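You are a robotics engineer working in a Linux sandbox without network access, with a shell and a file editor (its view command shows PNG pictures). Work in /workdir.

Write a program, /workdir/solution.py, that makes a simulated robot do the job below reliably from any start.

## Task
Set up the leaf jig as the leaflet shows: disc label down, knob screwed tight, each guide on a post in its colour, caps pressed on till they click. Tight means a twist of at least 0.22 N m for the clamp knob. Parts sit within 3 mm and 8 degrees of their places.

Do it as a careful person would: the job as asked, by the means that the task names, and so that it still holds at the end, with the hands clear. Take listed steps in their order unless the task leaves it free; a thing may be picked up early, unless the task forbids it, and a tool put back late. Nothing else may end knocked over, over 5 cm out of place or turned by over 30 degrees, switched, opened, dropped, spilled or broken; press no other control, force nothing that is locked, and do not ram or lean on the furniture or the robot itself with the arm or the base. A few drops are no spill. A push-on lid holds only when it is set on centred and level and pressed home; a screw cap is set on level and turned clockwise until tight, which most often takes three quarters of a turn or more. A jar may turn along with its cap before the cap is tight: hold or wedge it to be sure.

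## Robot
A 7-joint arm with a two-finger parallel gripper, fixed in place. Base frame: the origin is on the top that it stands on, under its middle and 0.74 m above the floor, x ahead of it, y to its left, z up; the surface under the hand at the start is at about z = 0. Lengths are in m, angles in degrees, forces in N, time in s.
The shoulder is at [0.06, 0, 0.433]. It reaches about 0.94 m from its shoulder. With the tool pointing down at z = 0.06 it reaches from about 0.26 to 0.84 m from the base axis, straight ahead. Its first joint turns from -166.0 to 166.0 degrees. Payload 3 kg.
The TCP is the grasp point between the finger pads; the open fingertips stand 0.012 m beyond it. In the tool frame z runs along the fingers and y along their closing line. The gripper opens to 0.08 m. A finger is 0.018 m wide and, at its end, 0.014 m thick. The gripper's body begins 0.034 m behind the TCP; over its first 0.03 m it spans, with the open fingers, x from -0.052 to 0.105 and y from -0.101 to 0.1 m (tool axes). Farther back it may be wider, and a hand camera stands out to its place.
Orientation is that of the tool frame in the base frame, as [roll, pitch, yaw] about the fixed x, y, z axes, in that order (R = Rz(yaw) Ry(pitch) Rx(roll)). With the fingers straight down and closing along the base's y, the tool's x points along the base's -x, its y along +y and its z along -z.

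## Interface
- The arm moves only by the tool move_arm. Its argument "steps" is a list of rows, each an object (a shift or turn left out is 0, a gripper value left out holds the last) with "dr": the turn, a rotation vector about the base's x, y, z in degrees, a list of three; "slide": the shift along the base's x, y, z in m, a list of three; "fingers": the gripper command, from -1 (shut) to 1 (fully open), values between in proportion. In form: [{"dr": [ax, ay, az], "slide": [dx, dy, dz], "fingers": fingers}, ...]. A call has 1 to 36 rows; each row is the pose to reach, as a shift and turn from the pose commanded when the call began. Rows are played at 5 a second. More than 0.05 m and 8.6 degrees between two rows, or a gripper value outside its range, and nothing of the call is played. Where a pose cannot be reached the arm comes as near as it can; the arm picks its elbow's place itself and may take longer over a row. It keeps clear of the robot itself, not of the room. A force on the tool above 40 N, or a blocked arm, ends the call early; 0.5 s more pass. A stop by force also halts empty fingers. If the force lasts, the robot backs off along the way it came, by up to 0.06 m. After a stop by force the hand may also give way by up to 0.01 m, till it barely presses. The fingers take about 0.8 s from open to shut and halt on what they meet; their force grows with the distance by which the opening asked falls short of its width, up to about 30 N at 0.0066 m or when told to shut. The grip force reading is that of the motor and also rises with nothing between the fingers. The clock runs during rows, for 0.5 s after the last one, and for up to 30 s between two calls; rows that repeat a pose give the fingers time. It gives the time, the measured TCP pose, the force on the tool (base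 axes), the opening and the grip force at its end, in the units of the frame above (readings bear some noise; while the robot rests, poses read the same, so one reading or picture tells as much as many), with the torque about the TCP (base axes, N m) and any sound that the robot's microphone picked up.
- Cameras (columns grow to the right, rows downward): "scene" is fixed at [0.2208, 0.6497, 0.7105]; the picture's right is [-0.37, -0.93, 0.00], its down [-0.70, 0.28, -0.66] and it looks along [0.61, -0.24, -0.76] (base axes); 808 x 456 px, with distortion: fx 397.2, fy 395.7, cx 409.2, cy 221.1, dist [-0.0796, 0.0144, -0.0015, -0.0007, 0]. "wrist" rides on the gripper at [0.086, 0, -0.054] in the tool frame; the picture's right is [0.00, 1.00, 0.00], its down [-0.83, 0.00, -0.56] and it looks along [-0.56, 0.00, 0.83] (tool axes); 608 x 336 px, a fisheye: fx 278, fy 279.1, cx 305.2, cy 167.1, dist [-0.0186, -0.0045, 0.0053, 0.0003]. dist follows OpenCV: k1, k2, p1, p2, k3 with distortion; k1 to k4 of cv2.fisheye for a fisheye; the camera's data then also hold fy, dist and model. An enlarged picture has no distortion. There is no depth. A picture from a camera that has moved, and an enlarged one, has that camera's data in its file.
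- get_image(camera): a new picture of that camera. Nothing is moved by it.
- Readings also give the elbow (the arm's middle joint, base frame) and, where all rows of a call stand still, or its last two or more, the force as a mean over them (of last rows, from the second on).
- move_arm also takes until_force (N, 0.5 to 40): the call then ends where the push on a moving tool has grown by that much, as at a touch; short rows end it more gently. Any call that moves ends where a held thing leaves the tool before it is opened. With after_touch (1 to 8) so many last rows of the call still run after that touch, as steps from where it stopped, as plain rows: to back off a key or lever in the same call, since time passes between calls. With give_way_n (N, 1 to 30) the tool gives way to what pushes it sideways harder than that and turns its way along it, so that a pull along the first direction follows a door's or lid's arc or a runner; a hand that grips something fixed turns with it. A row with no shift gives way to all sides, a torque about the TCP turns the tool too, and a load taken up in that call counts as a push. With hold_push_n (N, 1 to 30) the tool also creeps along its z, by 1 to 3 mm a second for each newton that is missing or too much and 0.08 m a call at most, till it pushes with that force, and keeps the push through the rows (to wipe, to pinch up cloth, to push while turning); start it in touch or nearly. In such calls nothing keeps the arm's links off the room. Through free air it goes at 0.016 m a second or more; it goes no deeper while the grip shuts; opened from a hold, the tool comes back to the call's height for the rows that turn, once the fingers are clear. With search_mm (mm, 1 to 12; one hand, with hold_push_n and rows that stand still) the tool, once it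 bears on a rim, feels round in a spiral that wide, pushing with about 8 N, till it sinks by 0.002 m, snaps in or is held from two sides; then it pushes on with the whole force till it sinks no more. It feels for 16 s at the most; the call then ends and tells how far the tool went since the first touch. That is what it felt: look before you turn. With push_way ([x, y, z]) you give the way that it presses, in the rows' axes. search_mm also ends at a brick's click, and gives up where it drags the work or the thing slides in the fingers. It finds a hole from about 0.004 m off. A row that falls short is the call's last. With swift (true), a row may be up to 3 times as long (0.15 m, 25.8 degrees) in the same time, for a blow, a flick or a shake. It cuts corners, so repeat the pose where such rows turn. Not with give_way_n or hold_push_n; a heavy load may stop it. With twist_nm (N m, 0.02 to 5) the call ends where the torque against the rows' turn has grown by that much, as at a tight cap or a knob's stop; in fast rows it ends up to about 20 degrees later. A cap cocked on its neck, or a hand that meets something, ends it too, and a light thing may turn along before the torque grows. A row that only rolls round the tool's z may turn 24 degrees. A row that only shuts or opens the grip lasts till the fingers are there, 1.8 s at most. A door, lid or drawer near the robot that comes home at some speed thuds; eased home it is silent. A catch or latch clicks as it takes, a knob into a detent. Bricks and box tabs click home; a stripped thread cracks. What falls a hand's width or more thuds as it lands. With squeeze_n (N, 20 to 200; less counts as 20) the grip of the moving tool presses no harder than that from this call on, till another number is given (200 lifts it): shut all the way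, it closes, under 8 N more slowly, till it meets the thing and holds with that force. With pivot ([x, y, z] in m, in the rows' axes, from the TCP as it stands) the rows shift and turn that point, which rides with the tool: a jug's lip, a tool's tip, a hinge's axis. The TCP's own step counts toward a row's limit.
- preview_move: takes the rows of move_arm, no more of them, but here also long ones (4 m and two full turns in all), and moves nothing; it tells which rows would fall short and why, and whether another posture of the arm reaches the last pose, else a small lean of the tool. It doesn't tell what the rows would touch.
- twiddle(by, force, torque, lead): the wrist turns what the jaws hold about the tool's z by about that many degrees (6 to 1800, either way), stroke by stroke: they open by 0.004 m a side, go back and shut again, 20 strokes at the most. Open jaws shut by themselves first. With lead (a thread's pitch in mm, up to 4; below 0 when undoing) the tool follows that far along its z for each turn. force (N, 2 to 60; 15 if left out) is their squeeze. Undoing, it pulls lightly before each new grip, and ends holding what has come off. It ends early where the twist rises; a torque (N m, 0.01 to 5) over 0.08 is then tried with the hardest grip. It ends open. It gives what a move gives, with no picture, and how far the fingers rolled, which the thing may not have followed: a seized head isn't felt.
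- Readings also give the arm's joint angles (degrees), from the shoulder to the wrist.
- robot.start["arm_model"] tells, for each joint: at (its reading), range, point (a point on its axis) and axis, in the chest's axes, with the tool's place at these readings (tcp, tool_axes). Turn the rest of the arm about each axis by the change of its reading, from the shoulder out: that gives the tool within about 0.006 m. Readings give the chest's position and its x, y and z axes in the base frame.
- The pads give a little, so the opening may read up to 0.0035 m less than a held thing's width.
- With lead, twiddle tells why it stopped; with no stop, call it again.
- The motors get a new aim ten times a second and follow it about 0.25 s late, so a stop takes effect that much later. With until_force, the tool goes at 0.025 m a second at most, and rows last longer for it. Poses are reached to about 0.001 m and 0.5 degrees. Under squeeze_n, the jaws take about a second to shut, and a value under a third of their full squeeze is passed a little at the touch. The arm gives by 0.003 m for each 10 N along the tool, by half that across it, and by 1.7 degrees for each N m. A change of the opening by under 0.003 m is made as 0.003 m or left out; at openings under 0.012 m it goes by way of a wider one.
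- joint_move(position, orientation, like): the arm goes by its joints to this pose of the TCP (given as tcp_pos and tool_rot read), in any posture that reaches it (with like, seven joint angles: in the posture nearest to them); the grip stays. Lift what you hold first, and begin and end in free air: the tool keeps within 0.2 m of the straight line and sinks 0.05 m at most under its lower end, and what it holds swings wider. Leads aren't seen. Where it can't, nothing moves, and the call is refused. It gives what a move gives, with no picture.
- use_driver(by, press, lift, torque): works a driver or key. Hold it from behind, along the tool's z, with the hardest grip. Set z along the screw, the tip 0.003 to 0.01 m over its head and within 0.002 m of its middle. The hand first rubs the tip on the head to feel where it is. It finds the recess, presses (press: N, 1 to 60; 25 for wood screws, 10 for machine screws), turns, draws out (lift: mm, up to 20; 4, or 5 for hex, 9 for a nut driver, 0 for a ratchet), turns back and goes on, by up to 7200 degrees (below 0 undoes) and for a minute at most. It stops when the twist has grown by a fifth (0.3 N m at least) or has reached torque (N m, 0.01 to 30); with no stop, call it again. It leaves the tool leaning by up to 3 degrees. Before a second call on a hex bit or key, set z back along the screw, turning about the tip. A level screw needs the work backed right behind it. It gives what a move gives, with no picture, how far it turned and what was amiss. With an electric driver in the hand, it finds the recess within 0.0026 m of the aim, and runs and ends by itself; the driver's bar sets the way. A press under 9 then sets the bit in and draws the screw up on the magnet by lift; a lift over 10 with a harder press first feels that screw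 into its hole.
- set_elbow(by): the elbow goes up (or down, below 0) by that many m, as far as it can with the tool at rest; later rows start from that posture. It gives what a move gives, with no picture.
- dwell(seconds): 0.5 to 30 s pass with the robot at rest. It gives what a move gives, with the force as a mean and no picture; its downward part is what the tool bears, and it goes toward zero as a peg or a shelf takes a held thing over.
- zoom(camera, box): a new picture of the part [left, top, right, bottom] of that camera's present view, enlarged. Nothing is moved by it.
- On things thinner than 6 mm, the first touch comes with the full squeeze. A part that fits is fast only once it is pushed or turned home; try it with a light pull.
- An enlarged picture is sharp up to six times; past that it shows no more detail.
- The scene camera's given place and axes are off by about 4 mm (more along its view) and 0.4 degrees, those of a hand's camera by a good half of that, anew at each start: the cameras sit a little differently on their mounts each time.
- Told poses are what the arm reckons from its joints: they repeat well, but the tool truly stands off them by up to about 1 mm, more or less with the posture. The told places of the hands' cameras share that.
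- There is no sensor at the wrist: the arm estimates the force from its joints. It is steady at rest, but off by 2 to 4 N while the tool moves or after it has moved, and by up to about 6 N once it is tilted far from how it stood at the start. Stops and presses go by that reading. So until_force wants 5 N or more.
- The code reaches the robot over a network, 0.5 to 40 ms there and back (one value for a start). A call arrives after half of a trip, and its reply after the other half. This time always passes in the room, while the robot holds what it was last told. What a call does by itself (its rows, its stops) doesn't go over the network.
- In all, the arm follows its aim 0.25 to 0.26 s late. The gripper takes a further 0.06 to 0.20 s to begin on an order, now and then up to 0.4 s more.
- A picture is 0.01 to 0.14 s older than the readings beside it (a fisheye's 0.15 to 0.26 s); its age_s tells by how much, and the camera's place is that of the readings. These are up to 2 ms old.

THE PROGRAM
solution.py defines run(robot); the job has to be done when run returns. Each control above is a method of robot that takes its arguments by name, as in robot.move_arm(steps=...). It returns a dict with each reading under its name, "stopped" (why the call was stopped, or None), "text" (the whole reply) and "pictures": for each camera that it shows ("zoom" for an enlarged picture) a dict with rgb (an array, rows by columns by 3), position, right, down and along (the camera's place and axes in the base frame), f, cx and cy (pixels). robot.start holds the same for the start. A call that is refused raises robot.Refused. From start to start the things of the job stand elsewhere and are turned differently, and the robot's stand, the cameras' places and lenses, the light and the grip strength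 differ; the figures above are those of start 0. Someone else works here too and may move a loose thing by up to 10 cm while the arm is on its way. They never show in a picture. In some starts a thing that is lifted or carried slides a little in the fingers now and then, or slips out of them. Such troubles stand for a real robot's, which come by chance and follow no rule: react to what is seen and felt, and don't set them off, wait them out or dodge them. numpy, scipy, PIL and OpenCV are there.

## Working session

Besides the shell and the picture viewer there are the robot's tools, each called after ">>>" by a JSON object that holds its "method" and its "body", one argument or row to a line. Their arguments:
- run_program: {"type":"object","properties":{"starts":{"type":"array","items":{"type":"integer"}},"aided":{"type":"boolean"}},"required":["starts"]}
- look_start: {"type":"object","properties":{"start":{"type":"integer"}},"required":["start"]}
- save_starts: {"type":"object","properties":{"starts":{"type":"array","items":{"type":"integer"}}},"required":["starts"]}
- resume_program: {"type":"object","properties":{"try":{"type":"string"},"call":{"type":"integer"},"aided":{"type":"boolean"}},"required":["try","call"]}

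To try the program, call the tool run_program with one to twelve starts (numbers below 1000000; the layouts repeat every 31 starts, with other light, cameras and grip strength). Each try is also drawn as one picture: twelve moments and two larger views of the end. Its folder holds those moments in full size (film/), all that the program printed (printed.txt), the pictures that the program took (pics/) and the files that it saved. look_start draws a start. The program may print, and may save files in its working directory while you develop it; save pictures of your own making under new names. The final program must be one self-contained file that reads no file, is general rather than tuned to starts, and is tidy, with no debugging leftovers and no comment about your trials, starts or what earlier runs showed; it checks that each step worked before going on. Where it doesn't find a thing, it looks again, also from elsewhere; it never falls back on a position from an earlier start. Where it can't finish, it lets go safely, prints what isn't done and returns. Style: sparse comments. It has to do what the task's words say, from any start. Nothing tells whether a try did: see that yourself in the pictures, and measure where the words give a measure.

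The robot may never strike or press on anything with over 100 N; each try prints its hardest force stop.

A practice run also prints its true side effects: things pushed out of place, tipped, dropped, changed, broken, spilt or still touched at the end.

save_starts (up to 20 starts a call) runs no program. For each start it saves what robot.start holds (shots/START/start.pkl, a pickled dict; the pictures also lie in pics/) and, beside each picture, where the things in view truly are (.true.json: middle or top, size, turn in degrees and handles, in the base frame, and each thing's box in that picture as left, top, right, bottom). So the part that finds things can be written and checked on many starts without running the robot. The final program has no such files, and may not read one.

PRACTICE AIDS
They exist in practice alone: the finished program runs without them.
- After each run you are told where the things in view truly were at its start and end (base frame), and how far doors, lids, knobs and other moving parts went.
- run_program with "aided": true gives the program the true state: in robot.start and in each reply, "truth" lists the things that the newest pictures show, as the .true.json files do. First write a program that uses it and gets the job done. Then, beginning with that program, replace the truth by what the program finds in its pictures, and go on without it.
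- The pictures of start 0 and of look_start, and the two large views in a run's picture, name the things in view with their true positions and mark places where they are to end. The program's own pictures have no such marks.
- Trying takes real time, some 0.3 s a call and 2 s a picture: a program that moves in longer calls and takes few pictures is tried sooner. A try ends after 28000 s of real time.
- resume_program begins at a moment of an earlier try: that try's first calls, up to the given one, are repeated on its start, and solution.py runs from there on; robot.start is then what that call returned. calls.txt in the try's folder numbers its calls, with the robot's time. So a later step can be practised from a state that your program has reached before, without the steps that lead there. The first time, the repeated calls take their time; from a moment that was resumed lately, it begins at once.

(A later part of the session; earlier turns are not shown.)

View /tmp/m0.png

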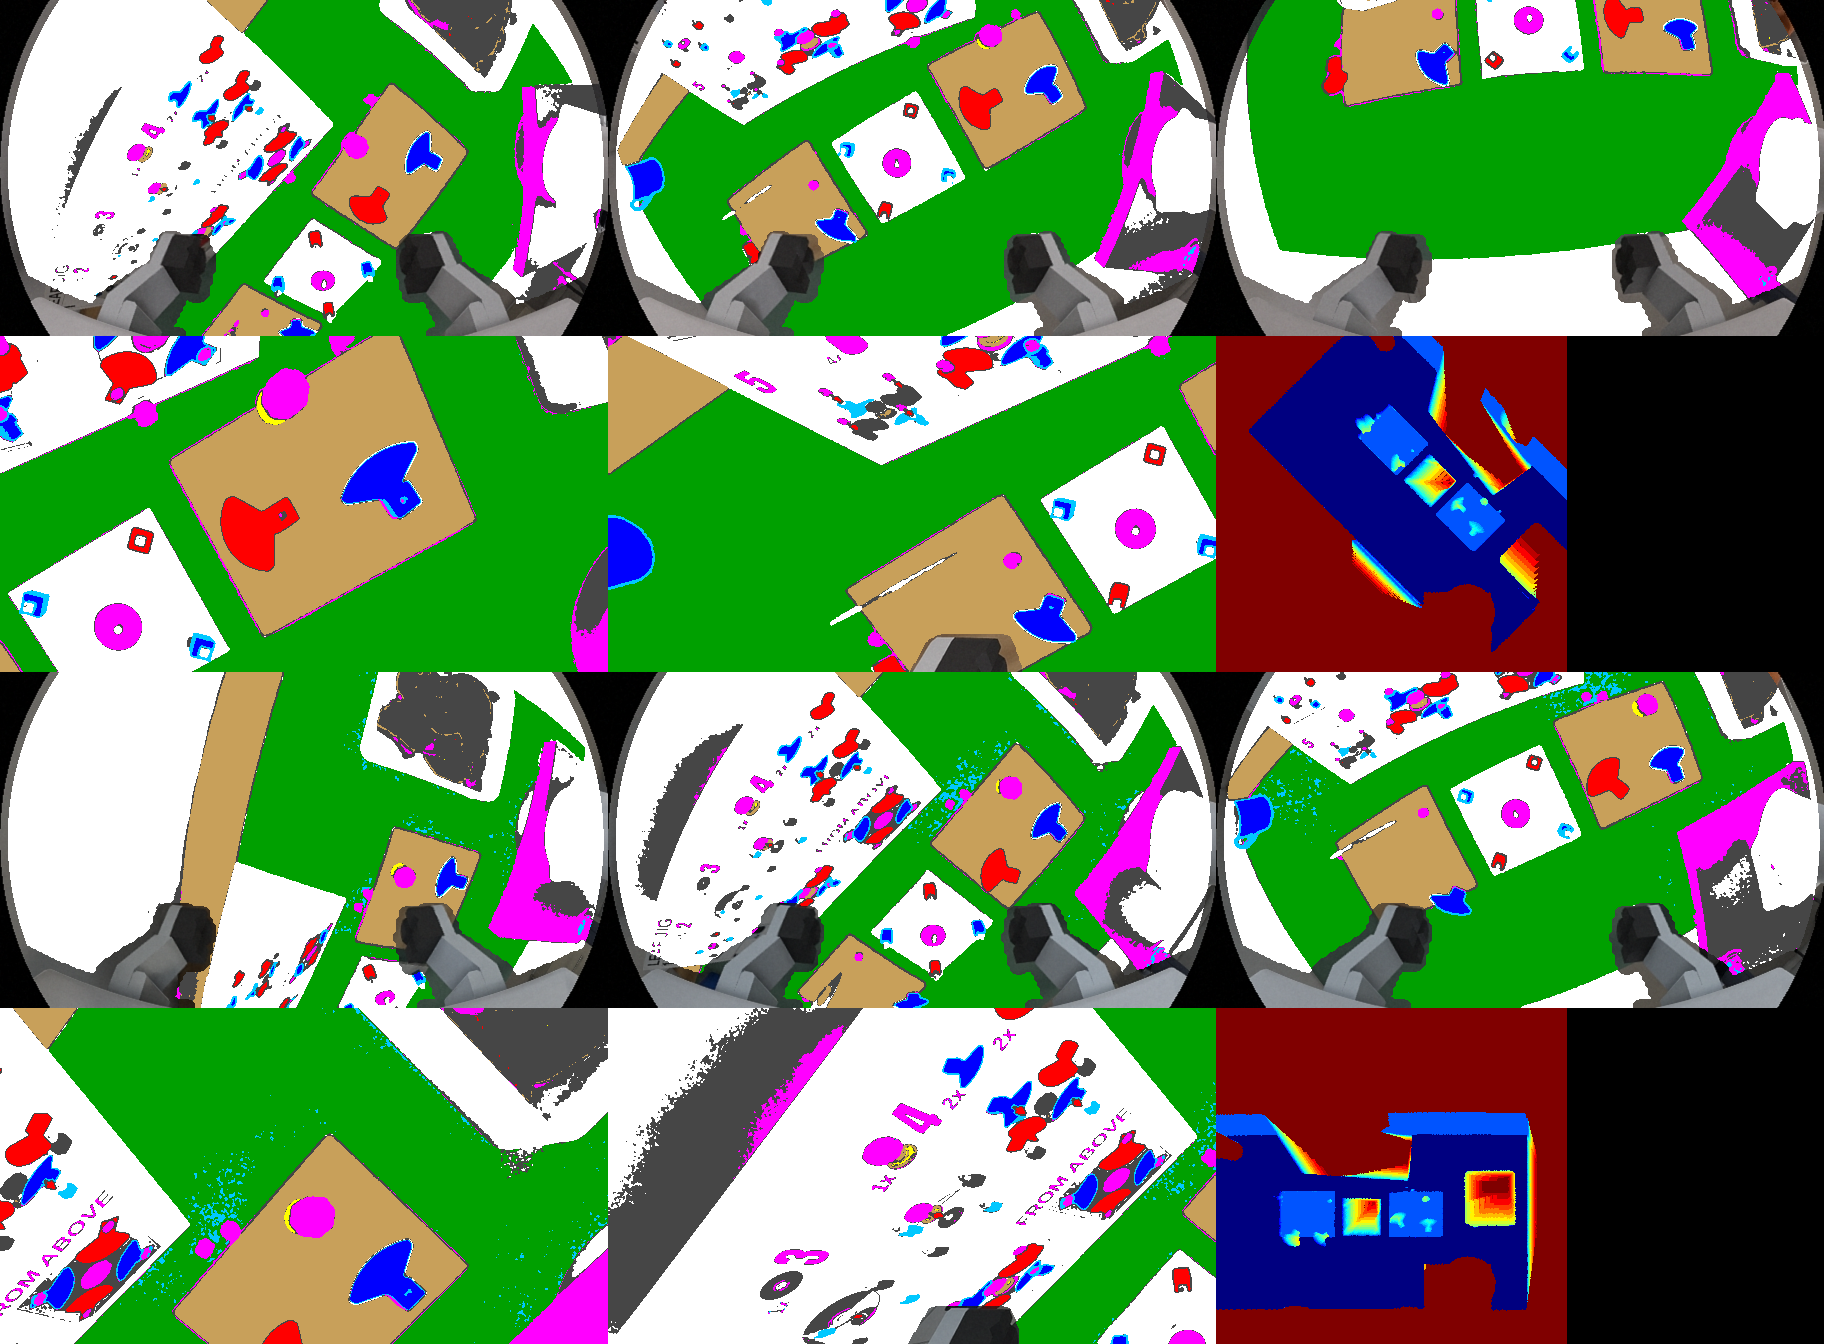

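```bash
cd /workdir; ls src dev runs; cat src/10_base.py src/15_shapes.py
```

```text
dev:
arm0.py
c1.py
cal7.npy
cal7b.npy
e1.py
e2.py
e3.py
e4.py
e5.py
e6.py
geo.py
lib0.py
m1.py
m2.py
m3.py
m4.py
mk.sh
mk0.sh
mont.py
t1.py
util.py

runs:
003_start1
004_start1
005_start14
006_start7
007_start18
008_start18
009_start18
010_start0
010_start1

src:
10_base.py
15_shapes.py
20_chain.py
30_sight.py
"""Sets up the leaf jig: the disc, the clamp knob, four arc guides and four post caps.

Things are found by fitting their shapes to pictures of the wrist camera. A part that lies badly for its seat is
first stood upright on a free patch of the table.
"""
from collections import namedtuple
from functools import cached_property, lru_cache
from itertools import combinations, product

import cv2
import numpy as np
from scipy import ndimage
from scipy.spatial import ConvexHull
from scipy.spatial.transform import Rotation

MM = 1e-3
X, Y, Z = np.eye(3)


class Trouble(Exception):
    """A step went wrong in a way that another look and another try may mend."""


def vec(*values):
    return np.array(values, float)


def norm(v):
    return np.linalg.norm(v, axis=-1)


def dot(a, b):
    return (a * b).sum(-1)


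def unit(v):
    return np.asarray(v, float) / np.maximum(norm(v), 1e-12)[..., None]


def flat(v):
    return v * vec(1, 1, 0)


def turn(axis, degrees):
    return Rotation.from_rotvec(unit(axis) * np.asarray(degrees)[..., None], degrees=True).as_matrix()


def heading(v):
    return np.degrees(np.arctan2(v[1], v[0]))


def towards(degrees):
    return turn(Z, degrees) @ X


def angle(a, b):
    return np.degrees(np.arccos(np.clip(dot(unit(a), unit(b)), -1, 1)))


def tool_down(yaw, lean=0.0):
    """Fingers down with the camera's side towards yaw; a positive lean swings the hand that way over the fingers."""
    return turn(Z, yaw) @ turn(X, 180) @ turn(Y, -np.asarray(lean))


def grid(xs, ys, zs):
    return np.array(list(product(xs, ys, zs))) * MM


class Pose(namedtuple("Pose", "p R")):
    def __matmul__(self, other):
        if isinstance(other, Pose):
            return Pose(self.p + self.R @ other.p, self.R @ other.R)
        return self.p + other @ self.R.T

    @property
    def inverse(self):
        return Pose(-self.R.T @ self.p, self.R.T)

    def shifted(self, by):
        return Pose(self.p + by, self.R)

    def turned(self, R, about):
        return Pose(about + R @ (self.p - about), R @ self.R)

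    def nudged(self, x, about, axes=np.eye(3)):
        """Shifted by x[:3] mm and turned by x[3:6] degrees, both along the given axes."""
        spin = Rotation.from_rotvec(axes @ x[3:6], degrees=True).as_matrix()
        return self.turned(spin, about).shifted(axes @ x[:3] * MM)

    def turn_to(self, other):
        return Rotation.from_matrix(other.R @ self.R.T).as_rotvec(degrees=True)


def standing(p, yaw=0.0):
    return Pose(p, turn(Z, yaw))


def tool_pose(reply):
    return Pose(vec(*reply["tcp_pos"]), Rotation.from_euler("xyz", reply["tool_rot"], degrees=True).as_matrix())


# ---------------------------------------------------------------- shapes

class Solid:
    """A convex body of one paint."""

    def __init__(self, paint, *points):
        points = np.vstack(points)
        hull = ConvexHull(points)
        faces = hull.equations
        edges = np.array([(corners[k - 1], corners[k - 2], i, j)
                          for i, (corners, beside) in enumerate(zip(hull.simplices, hull.neighbors))
                          for k, j in enumerate(beside) if j > i and faces[i, :3] @ faces[j, :3] < 0.99999])
        self.paint, self.points = paint, points[hull.vertices]
        self.ends, self.sides = points[edges[:, :2]], faces[edges[:, 2:]]
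        self.faces = np.unique(faces.round(7), axis=0)
        self.middle = self.points.mean(0)
        self.radius = norm(self.points - self.middle).max()

    def entry(self, eye, rays):
        """The multiple of each ray at which it enters the solid, infinite for a miss."""
        ranges = np.full(len(rays), np.inf)
        near = norm(np.cross(self.middle - eye, rays)) < self.radius * norm(rays)
        rate = rays[near] @ self.faces[:, :3].T
        t = -(self.faces @ np.append(eye, 1)) / np.where(np.abs(rate) < 1e-12, 1e-12, rate)
        enter, leave = np.where(rate < 0, t, -np.inf).max(1), np.where(rate >= 0, t, np.inf).min(1)
        ranges[near] = np.where((0 < enter) & (enter < leave), enter, np.inf)
        return ranges

    def contour(self, eye, spacing):
        """Points on the outline as seen from eye, with the directions along it and out of it."""
        facing = self.sides @ np.append(eye, 1) > 0
        rim = facing[:, 0] != facing[:, 1]
        a, b = self.ends[rim, 0], self.ends[rim, 1]
        run = np.cumsum(norm(b - a))
        marks = np.arange(spacing / 2, run[-1], spacing)
        k = np.searchsorted(run, marks)
        along = unit(b - a)[k]
        points = b[k] - along * (run[k] - marks)[:, None]
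        outward = unit(np.cross(along, points - eye))
        return points, along, outward * np.sign(dot(outward, points - self.middle))[:, None]


def corners(shape):
    return np.vstack([solid.points for solid in shape])


def first_hit(scene, eye, rays):
    """For a list of (shape, pose): how far each ray gets, and which of all their solids it meets (-1: none)."""
    ranges = np.array([solid.entry(pose.inverse @ eye, rays @ pose.R) for shape, pose in scene for solid in shape])
    nearest = ranges.min(0)
    return nearest, np.where(np.isfinite(nearest), ranges.argmin(0), -1)


def ring(radius, z, sides=32):
    return radius * MM * towards(np.arange(sides) * 360 / sides) + z * MM * Z


def lathe(paint, *profile, sides=32):
    return Solid(paint, *[ring(radius, z, sides) for radius, z in profile])


def square(half, *zs):
    return grid([-half, half], [-half, half], zs)


POST_RADIUS, BOARD, TALL = 77.15 * MM, 12 * MM, 0.27
DISC_LEVEL, GUIDE_LEVEL, CAP_LEVEL = 36.6 * MM, 37.3 * MM, 51.2 * MM
POSTS = {0: "red", 90: "blue", 180: "red", 270: "blue"}


def jig_shape():
    """The jig's x runs along the diagonal with the red posts."""
    plate = np.vstack([square(75, 2, 11.3), square(74.3, 12)]) @ turn(Z, 45)
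    solids = [Solid("white", plate), lathe("plain", (21, 12), (21, 34)), lathe("black", (21, 34), (21, 36)),
              lathe("plain", (7.3, 36), (7.3, 38.5), (3, 43.3), sides=12), lathe("plain", (3, 43), (3, 51.5), sides=8)]
    for bearing, colour in POSTS.items():
        foot = POST_RADIUS * towards(bearing)
        solids += [Solid(colour, square(8.85, 12, 37.25) + foot), Solid("plain", square(4.45, 37.25, 50) + foot),
                   Solid("plain", square(2.3, 50, 58.7) + foot)]
    return solids


def guide_shape(colour, tip):
    """The origin is under the middle of the block, and x points along the leaf."""
    radius = ((tip - 31.5) ** 2 + 37.5 ** 2) / (2 * (tip - 31.5))
    span = np.degrees(np.arcsin(37.5 / radius))
    arc = (radius * towards(np.linspace(-span, span, 15)) + (tip - radius) * X) * MM
    leaf = np.vstack([arc, grid([10.9], [-10.9, 10.9], [0]), grid([25], [-36, 36], [0])])
    return [Solid(colour, square(10.9, 0, 12.8)), Solid(colour, leaf, leaf + 1.6 * MM * Z)]


@lru_cache(64)
def hand_shape(millimetres):
    solids = [Solid("plain", grid([-22, 22], [-101, 101], [-34, -100]))]
    for side in (1, -1):
        def block(xs, ys, zs):
            return grid(xs, side * (millimetres / 2 + vec(*ys)), zs)
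        solids += [Solid("black", block([-8.8, 8.8], [0, 8.3], [-5.8, 8.5]), block([-5, 5], [0, 8.3], [12])),
                   Solid("black", block([8, 8.8], [8, 9.6], [-5.8, 8.5])),
                   Solid("plain", block([-8.7, 8.7], [8.3, 14.5], [-5.8, 8.5]), block([-5, 5], [8.3, 14.5], [12])),
                   Solid("plain", block([-8.7, 8.7], [8.5, 15], [-5.8]), block([-11, 11], [14, 28], [-24, -34]))]
    return solids


JIG = jig_shape()
BARE_DISC = [lathe("beige", (60, -0.6), (60, 0.6), sides=72)]
LABEL = [lathe("white", (60, -0.6), (60, 0.6), sides=72), lathe("blue", (57.5, 0.6), (57.5, 0.65), sides=72),
         lathe("white", (55.3, 0.65), (55.3, 0.7), sides=72)]
RACK = [Solid("plain", grid([-11, 11], [-52, 52], [12, 32]))]
IN_RACK = Pose(71 * MM * Z, turn(Y, 90))

# A grip is the middle of what the pads take, the line on which they close, and the width.
Grip = namedtuple("Grip", "middle across width")
Kind = namedtuple("Kind", "name shape paints is_round grips depths entry")


def round_grips(height, width):
    return [Grip(height * MM * Z, towards(bearing), width * MM) for bearing in range(0, 360, 10)]


def guide_kind(colour, tip):
    grips = [Grip(6.5 * MM * Z, across, 21.8 * MM) for across in (Y, -Y, X, -X)]
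    return Kind(f"{colour} guide", guide_shape(colour, tip), [colour], False, grips, (7.8, 8.6, 6), 21.5 * MM)


GUIDES = {"red": guide_kind("red", 51.6), "blue": guide_kind("blue", 44.9)}
CAP = Kind("cap", [lathe("black", (8.5, 0), (9, 0.5), (9, 12), (6.5, 14.5))], ["black"], True,
           round_grips(7.25, 18) + [Grip(7.25 * MM * Z, way * Z, 14.5 * MM) for way in (1, -1)], (7, 8.2, 5.5), 8 * MM)
KNOB = Kind("knob", [lathe("brass", (17, 0), (17, 3)), lathe("brass", (10.5, 3), (10.5, 19.6)),
                     lathe("black", (17.95, 19.6), (17.95, 33), sides=8)], ["black", "brass"], True,
            round_grips(26.3, 35), (2.5, 5, 7.5), 14.5 * MM)
DISC = Kind("disc", BARE_DISC, [], True, [], (), 15 * MM)
```

```bash
cd /workdir; cat src/20_chain.py src/30_sight.py
```

```text
# ---------------------------------------------------------------- the robot's own body

def box_distance(points, low, high):
    return norm(np.maximum(0, np.maximum(low - points, points - high)))


HAND_POINTS = np.vstack([
    grid([-20, 20], np.linspace(-94, 94, 9), [-34]),
    grid([-20, 20], [-101, 101], [-41, -70, -100]),
    grid([0], [107], [-85, -120]),
    grid([-52], [-16, 16], [-45, -82]),
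    grid([-44, 44], [-25, 25], [-108, -150]),
    grid([10, 55], [-92], [-112, -140]),
    grid([94], [-14, 14], [-48]), grid([108], [-14, 14], [-68]), grid([74], [-14, 14], [-62]),
])
STAND = vec(-0.21, -0.135, 0.0), vec(0.152, 0.222, 0.1)
MAST = vec(-0.17, 0.17, 0.0)
BALL = np.vstack([ring(1000, 0, 8), ring(707, -707, 6), -Z])


def finger_points(width):
    one = np.vstack([grid([-5, 0, 5], [0, 3.5, 7, 10.5, 14], [12]), grid([-9, 9], [0, 3.5, 7, 10.5, 14.5], [8.5]),
                     grid([-9, 9], [0, 5, 10, 14.5], [1, -6]), grid([-10, 0, 10], [20], [-14]),
                     grid([-11, 0, 11], [27], [-23])]) + width / 2 * Y
    return np.vstack([one, one * vec(1, -1, 1)])


def carry(p, R, points):
    """Tool points as they stand at each of many tool poses."""
    return p[:, None] + points @ R.transpose(0, 2, 1)


class Chain:
    """Kinematics of the arm, for many postures at once. Joint angles are in degrees."""

    def __init__(self, start):
        model = start["arm_model"]
        chest = Pose(vec(*start["chest position"]), np.array(start["chest axes"]).T)
        self.at = np.array(model["at"])
        self.low, self.high = np.array(model["range"]).T
        self.points = chest @ np.array(model["point"])
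        self.axes = unit(np.array(model["axis"]) @ chest.R.T)
        self.tool = chest @ Pose(vec(*model["tcp"]), Rotation.from_matrix(np.array(model["tool_axes"]).T).as_matrix())
        self.shoulder = self.points[0]

    def forward(self, q):
        q = np.atleast_2d(q)
        R, t = np.tile(np.eye(3), (len(q), 1, 1)), np.zeros((len(q), 3))
        points, axes = np.empty((2, len(q), 7, 3))
        for j in range(7):
            axes[:, j], points[:, j] = R @ self.axes[j], R @ self.points[j] + t
            S = Rotation.from_rotvec(axes[:, j] * (q[:, j] - self.at[j])[:, None], degrees=True).as_matrix()
            R, t = S @ R, np.einsum("nij,nj->ni", S, t - points[:, j]) + points[:, j]
        return R @ self.tool.p + t, R @ self.tool.R, points, axes

    def descend(self, q, p, R, rounds, settle=0.0):
        """Damped Newton steps to the tool poses p, R. Gives the postures and whether each got there."""
        q = q.copy()
        for k in range(rounds + 1):
            at, axes_now, points, axes = self.forward(q)
            error = np.hstack([p - at, 0.2 * Rotation.from_matrix(R @ axes_now.transpose(0, 2, 1)).as_rotvec()])
            if k == rounds:
                return q, norm(error) < 0.5 * MM
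            J = np.concatenate([np.cross(axes, at[:, None] - points), 0.2 * axes], axis=2)
            J[(q <= self.low + 1) | (q >= self.high - 1)] *= 0.1
            damping = 1e-5 + 0.05 * norm(error) ** 2
            inverse = J @ np.linalg.inv(J.transpose(0, 2, 1) @ J + damping[:, None, None] * np.eye(6))
            drift = -self.awkwardness(q)[1] * settle * (k < rounds - 6)
            step = np.einsum("nij,nj->ni", inverse, error - np.einsum("nij,ni->nj", J, drift)) + drift
            step = np.degrees(step)
            q = np.clip(q + step / np.maximum(1, np.abs(step).max(1) / 25)[:, None], self.low + 1, self.high - 1)

    def awkwardness(self, q):
        """A cost for a swung elbow, a twisted forearm and joints near their stops, and its gradient."""
        weights = vec(0, 0, 1, 0, 0.25, 0, 0)
        over = np.radians(np.maximum(0, q - self.high + 25) + np.minimum(0, q - self.low - 25))
        a = np.radians(q)
        return (weights * a ** 2 + 6 * over ** 2).sum(-1), 2 * weights * a + 12 * over

    def spheres(self, q):
        """Centres and radii of balls that cover the forearm and the wrist."""
        p, R, points, axes = self.forward(q)
        elbow, wrist, head, side = points[:, 3], points[:, 5], p - 0.21 * R[:, :, 2], axes[:, 5]
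        back = -axes[:, 4] * np.sign(self.axes[4] @ (self.points[5] - self.points[3]))
        centres = [elbow, wrist + 0.3 * back, wrist + 0.2 * back + 0.03 * side, wrist + 0.1 * back + 0.07 * side,
                   wrist + 0.07 * side, wrist, head, head + 0.06 * R[:, :, 2]]
        return np.stack(centres, 1), vec(0.09, 0.07, 0.06, 0.045, 0.06, 0.055, 0.055, 0.046)

    def clearance(self, q):
        """The least gap from the arm to the table, and from arm and hand to the robot's stand, column and mast."""
        p, R, points, _ = self.forward(q)
        centres, radii = self.spheres(q)
        body = np.concatenate([centres, carry(p, R, HAND_POINTS)], axis=1)
        reach = np.concatenate([radii, np.zeros(len(HAND_POINTS))])
        column = box_distance(body, flat(self.shoulder), self.shoulder) - 0.075
        gaps = np.minimum.reduce([column, box_distance(body, *STAND), norm(flat(body - MAST)) - 0.06]) - reach
        return np.minimum(gaps.min(1), (centres[:, :, 2] - radii).min(1) - 0.03)

    def solve(self, poses):
        """The best posture for each tool pose and its cost, which is infinite where there is none."""
        p, R = np.array([t.p for t in poses]), np.array([t.R for t in poses])
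        away = p - 0.2 * R[:, :, 2] - self.shoulder
        bearing = np.degrees(np.arctan2(away[:, 1], away[:, 0]))
        starts = [(0, 0, 35), (-25, 70, 50), (25, -70, 50), (0, 140, 50), (0, -140, 50)]
        q = np.array([[b + swing_by, 35, -swing_by, 110, twist, bend, 0] for swing_by, twist, bend in starts
                      for b in bearing])
        p, R = np.tile(p, (len(starts), 1)), np.tile(R, (len(starts), 1, 1))
        _, now, _, axes = self.forward(q)
        roll = np.arctan2((np.cross(now[:, :, 0], R[:, :, 0]) * axes[:, 6]).sum(1), (now[:, :, 0] * R[:, :, 0]).sum(1))
        middle = (self.low[6] + self.high[6]) / 2
        q[:, 6] = (np.degrees(roll) - middle + 180) % 360 - 180 + middle
        q, reached = self.descend(np.clip(q, self.low + 5, self.high - 5), p, R, 36, 0.1)
        gap = self.clearance(q)
        cost = self.awkwardness(q)[0] + np.maximum(0, 1 - gap / 0.04) ** 2 + np.maximum(0, 50 - q[:, 3]) ** 2 / 400
        cost = np.where(reached & (gap > 0.006), cost, np.inf).reshape(len(starts), -1)
        return q.reshape(len(starts), -1, 7)[cost.argmin(0), np.arange(len(poses))], cost.min(0)


# ---------------------------------------------------------------- pictures

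class Eye:
    """What all pictures of the wrist camera share: its place on the hand and its colour cast."""

    def __init__(self, start):
        picture = start["pictures"]["wrist"]
        axes = Rotation.from_matrix(np.column_stack([picture[k] for k in ("right", "down", "along")])).as_matrix()
        self.mount = tool_pose(start).inverse @ Pose(vec(*picture["position"]), axes)
        self.cast = vec(0, 0)

    def balance(self, views):
        """Takes the colour cast from the green table top."""
        hues = np.vstack([chroma(view.smooth).reshape(-1, 2) for view in views])
        green = (hues[:, 0] < -0.09) & (norm(hues - TABLE_HUE) < 0.2)
        if green.any():
            self.cast = np.median(hues[green], axis=0) - TABLE_HUE


TABLE_HUE = vec(-0.18, -0.16)


def chroma(rgb):
    return np.log((rgb[..., ::2] + 4) / (rgb[..., 1:2] + 4))


def disk(radius):
    size = 2 * max(0, round(radius)) + 1
    return cv2.getStructuringElement(cv2.MORPH_ELLIPSE, (size, size))


def morph(mask, operation, radius):
    return cv2.morphologyEx(mask.astype(np.uint8), operation, disk(radius)) > 0


class View:
    """One picture, with the pose of the hand that took it and what that hand hid."""

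    def __init__(self, picture, eye, hand, carried):
        self.rgb, self.eye, self.hand, self.carried = np.asarray(picture["rgb"]), eye, hand, carried
        self.size = np.array(self.rgb.shape[1::-1])
        self.focal = vec(picture["f"], picture.get("fy", picture["f"]))
        self.middle = vec(picture["cx"], picture["cy"])
        self.bend = np.append(1, picture["dist"])[::-1] if picture.get("model") == "fisheye" else None

    @property
    def camera(self):
        return self.hand @ self.eye.mount

    @property
    def smooth(self):
        return cv2.GaussianBlur(self.rgb.astype(np.float32), (0, 0), np.clip(self.focal[0] / 700, 0.7, 2))

    def radius(self, theta):
        return np.tan(theta) if self.bend is None else theta * np.polyval(self.bend, theta ** 2)

    def project(self, local):
        aside = np.maximum(norm(local[..., :2]), 1e-9)
        theta = np.minimum(np.arctan2(aside, local[..., 2]), 1.5)
        return self.middle + self.focal * local[..., :2] * (self.radius(theta) / aside)[..., None]

    def pixels(self, points):
        return self.project(self.camera.inverse @ points)

    def rays(self, pixels):
        offset, thetas = (pixels - self.middle) / self.focal, np.linspace(0, 1.45, 3000)
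        theta = np.interp(norm(offset), self.radius(thetas), thetas)[..., None]
        return np.concatenate([unit(offset) * np.sin(theta), np.cos(theta)], axis=-1) @ self.camera.R.T

    def scale(self, point):
        """Pixels to a metre at that point."""
        return self.focal[0] / norm(point - self.camera.p)

    def inside(self, pixels, margin=0):
        return ((pixels >= margin) & (pixels <= self.size - 1 - margin)).all(-1)

    def sample(self, image, points, outside=0):
        pixels = self.pixels(points)
        u, v = np.moveaxis(np.clip(pixels.round().astype(int), 0, self.size - 1), -1, 0)
        return np.where(self.inside(pixels), image[v, u], outside)

    def silhouette(self, scene, grow=4):
        columns, rows = -(-self.size // 3)
        pixels = np.dstack(np.meshgrid(np.arange(columns), np.arange(rows))).reshape(-1, 2) * 3.0 + 1
        hit = first_hit(scene, self.camera.p, self.rays(pixels))[1].reshape(rows, columns) >= 0
        return morph(hit.repeat(3, 0).repeat(3, 1)[:self.size[1], :self.size[0]], cv2.MORPH_DILATE, grow)

    @cached_property
    def open(self):
        """The pixels that show the room."""
        shown = ~self.silhouette(self.carried, self.focal[0] / 45)
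        if self.bend is not None:
            shown &= norm(np.dstack(np.meshgrid(*map(np.arange, self.size))) - self.middle) < self.size[0] / 2 - 6
        return shown

    @cached_property
    def masks(self):
        rgb = self.smooth
        u, v = np.moveaxis(chroma(rgb) - self.eye.cast.astype(np.float32), -1, 0)
        green = (u < -0.095) & (u > -0.45) & (np.abs(v + 0.16) < 0.2)
        wood = (u > 0.14) & (u < 0.5) & (v < -0.22) & (v > -0.7) & (v < -0.8 * u)
        lit = np.where(wood, rgb[..., 1] / 1.25, rgb[..., 1])[(green | wood) & self.open]
        light = rgb.max(-1) / (np.median(lit) if len(lit) else 80)
        neutral = np.hypot(u - 0.04, v + 0.07) < 0.16
        masks = {"green": green & (light > 0.3), "wood": wood & (light > 0.62), "white": neutral & (light > 0.9),
                 "red": (u > 0.6) & (u + v > 0.45), "blue": (v - u > 0.7) & (v > 0.25), "bluish": v - u > 0.1,
                 "brass": (v < -0.75) & (u > 0.1) & (u + v < -0.3),
                 "black": (light < 0.66) & (np.hypot(u - 0.06, v + 0.1) < 0.3) & ~(green & (light > 0.3))}
        return {paint: mask & self.open for paint, mask in masks.items()}

    @cached_property
    def floor(self):
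        """Per pixel the height of the bare table or board that it shows, infinite where it shows anything else."""
        seam = self.focal[0] / 200
        bare = morph(self.masks["green"] | self.masks["wood"], cv2.MORPH_CLOSE, seam)
        _, labels, stats, _ = cv2.connectedComponentsWithStats(morph(bare, cv2.MORPH_OPEN, seam).astype(np.uint8))
        bare &= (labels > 0) & (stats[labels, cv2.CC_STAT_AREA] > 1500)
        table = morph(self.masks["green"], cv2.MORPH_OPEN, seam)
        return np.where(bare, np.where(table, 0, BOARD), np.inf).astype(np.float32)


# ---------------------------------------------------------------- fitting shapes to pictures

TINTS = {
    "red": lambda r, g, b: 2 * (r - g) / (r + g + b + 20),
    "blue": lambda r, g, b: 2 * (b - r) / (r + g + b + 20),
    "brass": lambda r, g, b: 2 * (r - b) / (r + g + b + 20),
    "beige": lambda r, g, b: 6 * (r - b) / (r + g + b + 20),
    "black": lambda r, g, b: -np.log(np.maximum(np.maximum(r, g), b) + 8),
    "white": lambda r, g, b: np.log(np.minimum(np.minimum(r, g), b) + 8),
}
Sighting = namedtuple("Sighting", "view camera shape pose others")
Fit = namedtuple("Fit", "pose score")


def visible_outline(shape, pose, others, eye):
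    """The parts of a shape's outline that stand against another paint and that nothing hides."""
    spacing = max(solid.radius for solid in shape) / 25
    pieces = [(*solid.contour(pose.inverse @ eye, spacing), k) for k, solid in enumerate(shape) if solid.paint in TINTS]
    points, along, outward = (np.vstack([piece[k] for piece in pieces]) for k in range(3))
    owner = np.concatenate([np.full(len(piece[0]), piece[3]) for piece in pieces])
    scene = [(shape, pose), *others]
    paints = np.array([solid.paint for solids, _ in scene for solid in solids] + ["none"])
    rays = pose @ (points + vec(-0.2, 0.4, 1)[:, None, None] * MM * outward) - eye
    ranges, met = (a.reshape(3, -1) for a in first_hit(scene, eye, rays.reshape(-1, 3)))
    clear = (paints[met[1:]] != paints[owner]) & ((1 - ranges[1:]) * norm(rays[1:]) < 3 * MM)
    keep = (met[0] == owner) & clear.all(0)
    return points[keep], along[keep], outward[keep], paints[owner[keep]]


class Edges:
    """The edges of a picture that lie within reach (mm) of a shape's outline."""

    def __init__(self, sighting, reach):
        view, camera, shape, pose, others = sighting
        points, along, outward, paints = visible_outline(shape, pose, others, camera.p)
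        local = camera.inverse @ pose
        at = view.project(local @ points)
        along, outward = (view.project(local @ (points + 0.1 * MM * way)) - at for way in (along, outward))
        normal = unit(along[:, ::-1] * vec(1, -1))
        scale = 10 * dot(outward, normal)
        normal, scale = normal * np.sign(scale)[:, None], np.abs(scale)
        keep = view.inside(at, 5)
        self.points, self.normal, self.scale, paints, at, along = (
            a[keep] for a in (points, normal, scale, paints, at, unit(along)))
        self.found, self.sharp = at, np.zeros(len(at), bool)
        if len(at):
            self.search(view.rgb.astype(np.float32), along, paints, np.maximum(0.7, reach * self.scale / 14))

    def search(self, rgb, along, paints, step):
        offsets = np.arange(-19, 20)
        spots = self.found[:, None] + (self.normal * step[:, None])[:, None] * offsets[:, None]
        profile = np.mean([cv2.remap(rgb, (spots + side * along[:, None]).astype(np.float32), None, cv2.INTER_LINEAR,
                                     borderMode=cv2.BORDER_REPLICATE) for side in (-2, -1, 0, 1, 2)], axis=0)
        tint = np.empty(profile.shape[:2])
        for paint in set(paints):
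            tint[paints == paint] = TINTS[paint](*np.moveaxis(profile[paints == paint], -1, 0))
        drop, offsets = tint[:, :-6] - tint[:, 6:], offsets[3:-3]
        best = (drop * (1 - 0.6 * (offsets / 16) ** 2)).argmax(1)
        self.sharp = drop[np.arange(len(best)), best] > 0.11
        slope = norm(profile[:, 2:-4] - profile[:, 4:-2])
        peak = np.where(np.abs(offsets - offsets[best, None]) <= 3, slope, 0).argmax(1)
        weight = np.where(np.abs(offsets - offsets[peak, None]) <= 2, slope, 0) ** 2 + 1e-12
        self.found = self.found + self.normal * (step * (weight @ offsets) / weight.sum(1))[:, None]

    def misses(self, sighting):
        at = sighting.view.project((sighting.camera.inverse @ sighting.pose) @ self.points)
        return dot(at - self.found, self.normal) / self.scale


def refine(sightings, slack, reaches):
    """Finds the x, of about the size of slack, that lays the outlines of sightings(x) on the pictures' edges.

    Also gives for each sighting the share of its outline that then lies on an edge.
    """
    x, slack = np.zeros(len(slack)), vec(*slack)
    for reach in reaches:
        edges = [Edges(sighting, reach) for sighting in sightings(x)]

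        def misses(x):
            return np.concatenate([e.misses(sighting) for e, sighting in zip(edges, sightings(x))])

        miss = misses(x)
        J = np.column_stack([(misses(x + 0.01 * way) - miss) / 0.01 for way in np.eye(len(x))])
        trust = np.concatenate([e.sharp * 25 / max(len(e.sharp), 60) for e in edges])
        step, spread = np.zeros(len(x)), max(0.15, reach / 6)
        for width in (4, 2, 1, 1, 1):
            weighted = J.T * trust / ((width * spread) ** 2 + (miss + J @ step) ** 2)
            step = np.linalg.solve(weighted @ J + np.diag(slack ** -2), -weighted @ miss - x / slack ** 2)
        x = x + step
    agree = [e.sharp & (np.abs(e.misses(sighting)) < np.maximum(0.4, 1.2 / e.scale))
             for e, sighting in zip(edges, sightings(x))]
    return x, vec(*[a.sum() / max(len(a), 12) for a in agree])


def fit(shape, pose, views, slack, reaches, others=(), axes=np.eye(3)):
    """Refines a pose that may be off by slack: three shifts in mm and three turns in degrees along axes."""
    middle, cameras = pose @ corners(shape).mean(0), [view.camera for view in views]
    sway = [0.5] * (3 * len(views)) if len(views) > 1 else []

    def sightings(x):
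        moved, offsets = pose.nudged(x, middle, axes), x[6:].reshape(-1, 3) if sway else [0]
        return [Sighting(view, camera.shifted(offset * MM), shape, moved, [*others, *view.carried])
                for view, camera, offset in zip(views, cameras, offsets)]

    x, scores = refine(sightings, [*slack, *sway], reaches)
    return Fit(pose.nudged(x, middle, axes), scores.mean())


def blob_planes(view, paints, near):
    """The normals of planes through the camera that touch the blob of these paints nearest to a point."""
    scale = view.scale(near)
    mask = np.any([view.masks[paint] for paint in paints], axis=0)
    mask = morph(morph(mask, cv2.MORPH_CLOSE, 0.7 * MM * scale), cv2.MORPH_OPEN, 1.5 * MM * scale)
    contours = cv2.findContours(mask.astype(np.uint8), cv2.RETR_EXTERNAL, cv2.CHAIN_APPROX_NONE)[0]
    depths = [(cv2.pointPolygonTest(c, view.pixels(near).tolist(), True), k) for k, c in enumerate(contours)
              if cv2.contourArea(c) > (10 * MM * scale) ** 2]
    if not depths or max(depths)[0] < -0.025 * scale:
        return None
    rays = view.rays(contours[max(depths)[1]][:, 0].astype(float))
    axis = unit(rays.mean(0))
    ways = turn(axis, np.arange(0, 360, 15)) @ unit(np.cross(axis, view.camera.R[:, 0]))
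    return unit(ways - ((rays / (rays @ axis)[:, None]) @ ways.T).max(0)[:, None] * axis)


ALL_TURNS = Rotation.random(5000, random_state=1).as_matrix().astype(np.float32)


def guesses(kind, views, near):
    """Poses in which the part's hull would touch the rims of its blobs in two views."""
    points, seen = corners(kind.shape), []
    for view in views:
        normals = blob_planes(view, kind.paints, near)
        if normals is not None:
            reach = np.column_stack([(n @ ALL_TURNS @ points.T).max(1) for n in normals])
            seen.append((normals, normals @ view.camera.p - reach))
    found = []
    for a, b in combinations(seen, 2):
        normals, wanted = np.vstack([a[0], b[0]]), np.hstack([a[1], b[1]])
        places = wanted @ np.linalg.pinv(normals).T
        miss = np.abs(places @ normals.T - wanted).mean(1)
        for _ in range(4):
            k = miss.argmin()
            found.append((miss[k], Pose(places[k], Rotation.from_matrix(ALL_TURNS[k]).as_matrix())))
            miss[alike(kind, ALL_TURNS, ALL_TURNS[k], 40)] = np.inf
    poses = []
    for miss, pose in sorted(found, key=lambda item: item[0]):
        if miss < 3 * MM and not any(alike(kind, pose.R, p.R, 20) and norm(pose.p - p.p) < 6 * MM for p in poses):
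            poses.append(pose)
    return poses[:6]


def alike(kind, A, B, degrees):
    return (angle(A[..., 2], B[:, 2]) < degrees) & (kind.is_round | (angle(A[..., 0], B[:, 0]) < degrees))


def recognise(kind, views, near, others):
    """The pose near a point in which a part of this kind best explains the views."""
    fits = [fit(kind.shape, pose, views, [10] * 3 + [25] * 3, (6, 4, 2.5, 1.5, 1, 0.7), others)
            for pose in guesses(kind, views, near)]
    fits = [f for f in fits if -6 * MM < (f.pose @ corners(kind.shape))[:, 2].min() < 0.055]
    return max(fits, key=lambda f: f.score, default=Fit(None, 0.0))


def scan(view, probes, yaws, step=4 * MM):
    """The standing pose in which probes (paint, weight, points) best match one picture."""
    count, pad = 260, 32
    low = flat(view.camera.p) - flat(vec(1, 1, 1)) * step * count / 2
    cells = low + step * np.dstack([*np.indices((count, count)), np.zeros((count, count))])

    @lru_cache(None)
    def layer(paint, z):
        mask = cv2.dilate(view.masks[paint].astype(np.float32), disk(paint == "bluish"))
        return cv2.GaussianBlur(view.sample(mask, cells + z * Z).astype(np.float32), (0, 0), 0.7)

    best = Fit(None, -np.inf)
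    for yaw in yaws:
        total = np.zeros((count - 2 * pad,) * 2, np.float32)
        for paint, weight, points in probes:
            for x, y, z in points @ turn(Z, yaw).T:
                i, j = pad + round(x / step), pad + round(y / step)
                total += weight / len(points) * layer(paint, round(z, 3))[i:i + len(total), j:j + len(total)]
        if total.max() > best.score:
            i, j = np.unravel_index(total.argmax(), total.shape)
            best = Fit(standing(cells[i + pad, j + pad], yaw), total.max())
    return best


JIG_PROBES = [("red", 0.25, grid([-77, 77], [0], [28, 34])), ("blue", 0.25, grid([0], [-77, 77], [28, 34])),
              ("white", 0.5, np.vstack([grid([-68, 68], [-25, 0, 25], [12]) @ turn(Z, a) for a in (45, -45)])),
              ("white", -0.5, np.vstack([grid([-86, 86], [-50, 0, 50], [12]) @ turn(Z, a) for a in (45, -45)]))]


def label_ring(radius, sides):
    points = IN_RACK @ ring(radius, 0, sides)
    return points[points[:, 2] > 40 * MM]


DISC_PROBES = [("bluish", 0.35, label_ring(56.4, 16)), ("white", 0.4, label_ring(49, 12)),
               ("wood", 0.25, grid([6, 25], [-40, 0, 40], [22])), ("bluish", -0.35, label_ring(47, 12)),
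               ("white", -0.15, label_ring(68, 12))]


# ---------------------------------------------------------------- free space

class Relief:
    """For each cell of a map, the height up to which something may stand there."""

    LEVELS = vec(0, 4, 8, 12, 16, 20, 25, 31, 38, 46, 55, 65, 78, 92, 110, 130, 155, 180, 210, 240) * MM

    def __init__(self, middle, half, step):
        count = round(2 * half / step) + 1
        self.low, self.step = flat(middle - half), step
        self.cells = self.low + step * np.dstack([*np.indices((count, count)), np.zeros((count, count))])
        self.height = np.full((count, count), TALL, np.float32)
        self.grown = {}

    def carve(self, views):
        """What a sight line to the bare floor passes through is free. Fresh views overrule what was known."""
        height, shown = np.full(self.height.shape, TALL, np.float32), np.zeros(self.height.shape, bool)
        for view in views:
            slope = norm(self.cells - flat(view.camera.p)) / view.camera.p[2]
            shown |= (slope < 1) & (view.sample(view.open, self.cells) > 0)
            for z in self.LEVELS:
                todo = (height > z + 1e-6) & (slope < 2)
                free = view.sample(view.floor, self.cells[todo] + z * Z, np.inf) <= z + 1e-6
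                height[todo] = np.where(free, z, height[todo])
        self.set(np.where(shown, height, np.minimum(height, self.height)))

    def set(self, height):
        self.height, self.grown = height.astype(np.float32), {}

    def surface(self, scene, from_above=True):
        """The height of a scene's upper or lower side in each cell, NaN where it has none."""
        eye = flat(scene[0][1].p) + (20 if from_above else -20) * Z
        ranges = first_hit(scene, eye, self.cells.reshape(-1, 3) - eye)[0].reshape(self.height.shape)
        return np.where(np.isfinite(ranges), eye[2] * (1 - ranges), np.nan)

    def stamp(self, scene):
        top = self.surface(scene)
        self.set(np.where(np.isnan(top), self.height, top))

    def holds(self, points):
        index = (points - self.low)[..., :2] / self.step
        return ((index >= 0) & (index <= len(self.height) - 1)).all(-1)

    def gap(self, points, margin):
        """How high each point is above all that stands within margin of it."""
        if margin not in self.grown:
            self.grown[margin] = cv2.dilate(self.height, disk(margin / self.step))
        index = np.clip(np.rint((points - self.low)[..., :2] / self.step).astype(int), 0, len(self.height) - 1)
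        return points[..., 2] - self.grown[margin][index[..., 0], index[..., 1]]
```

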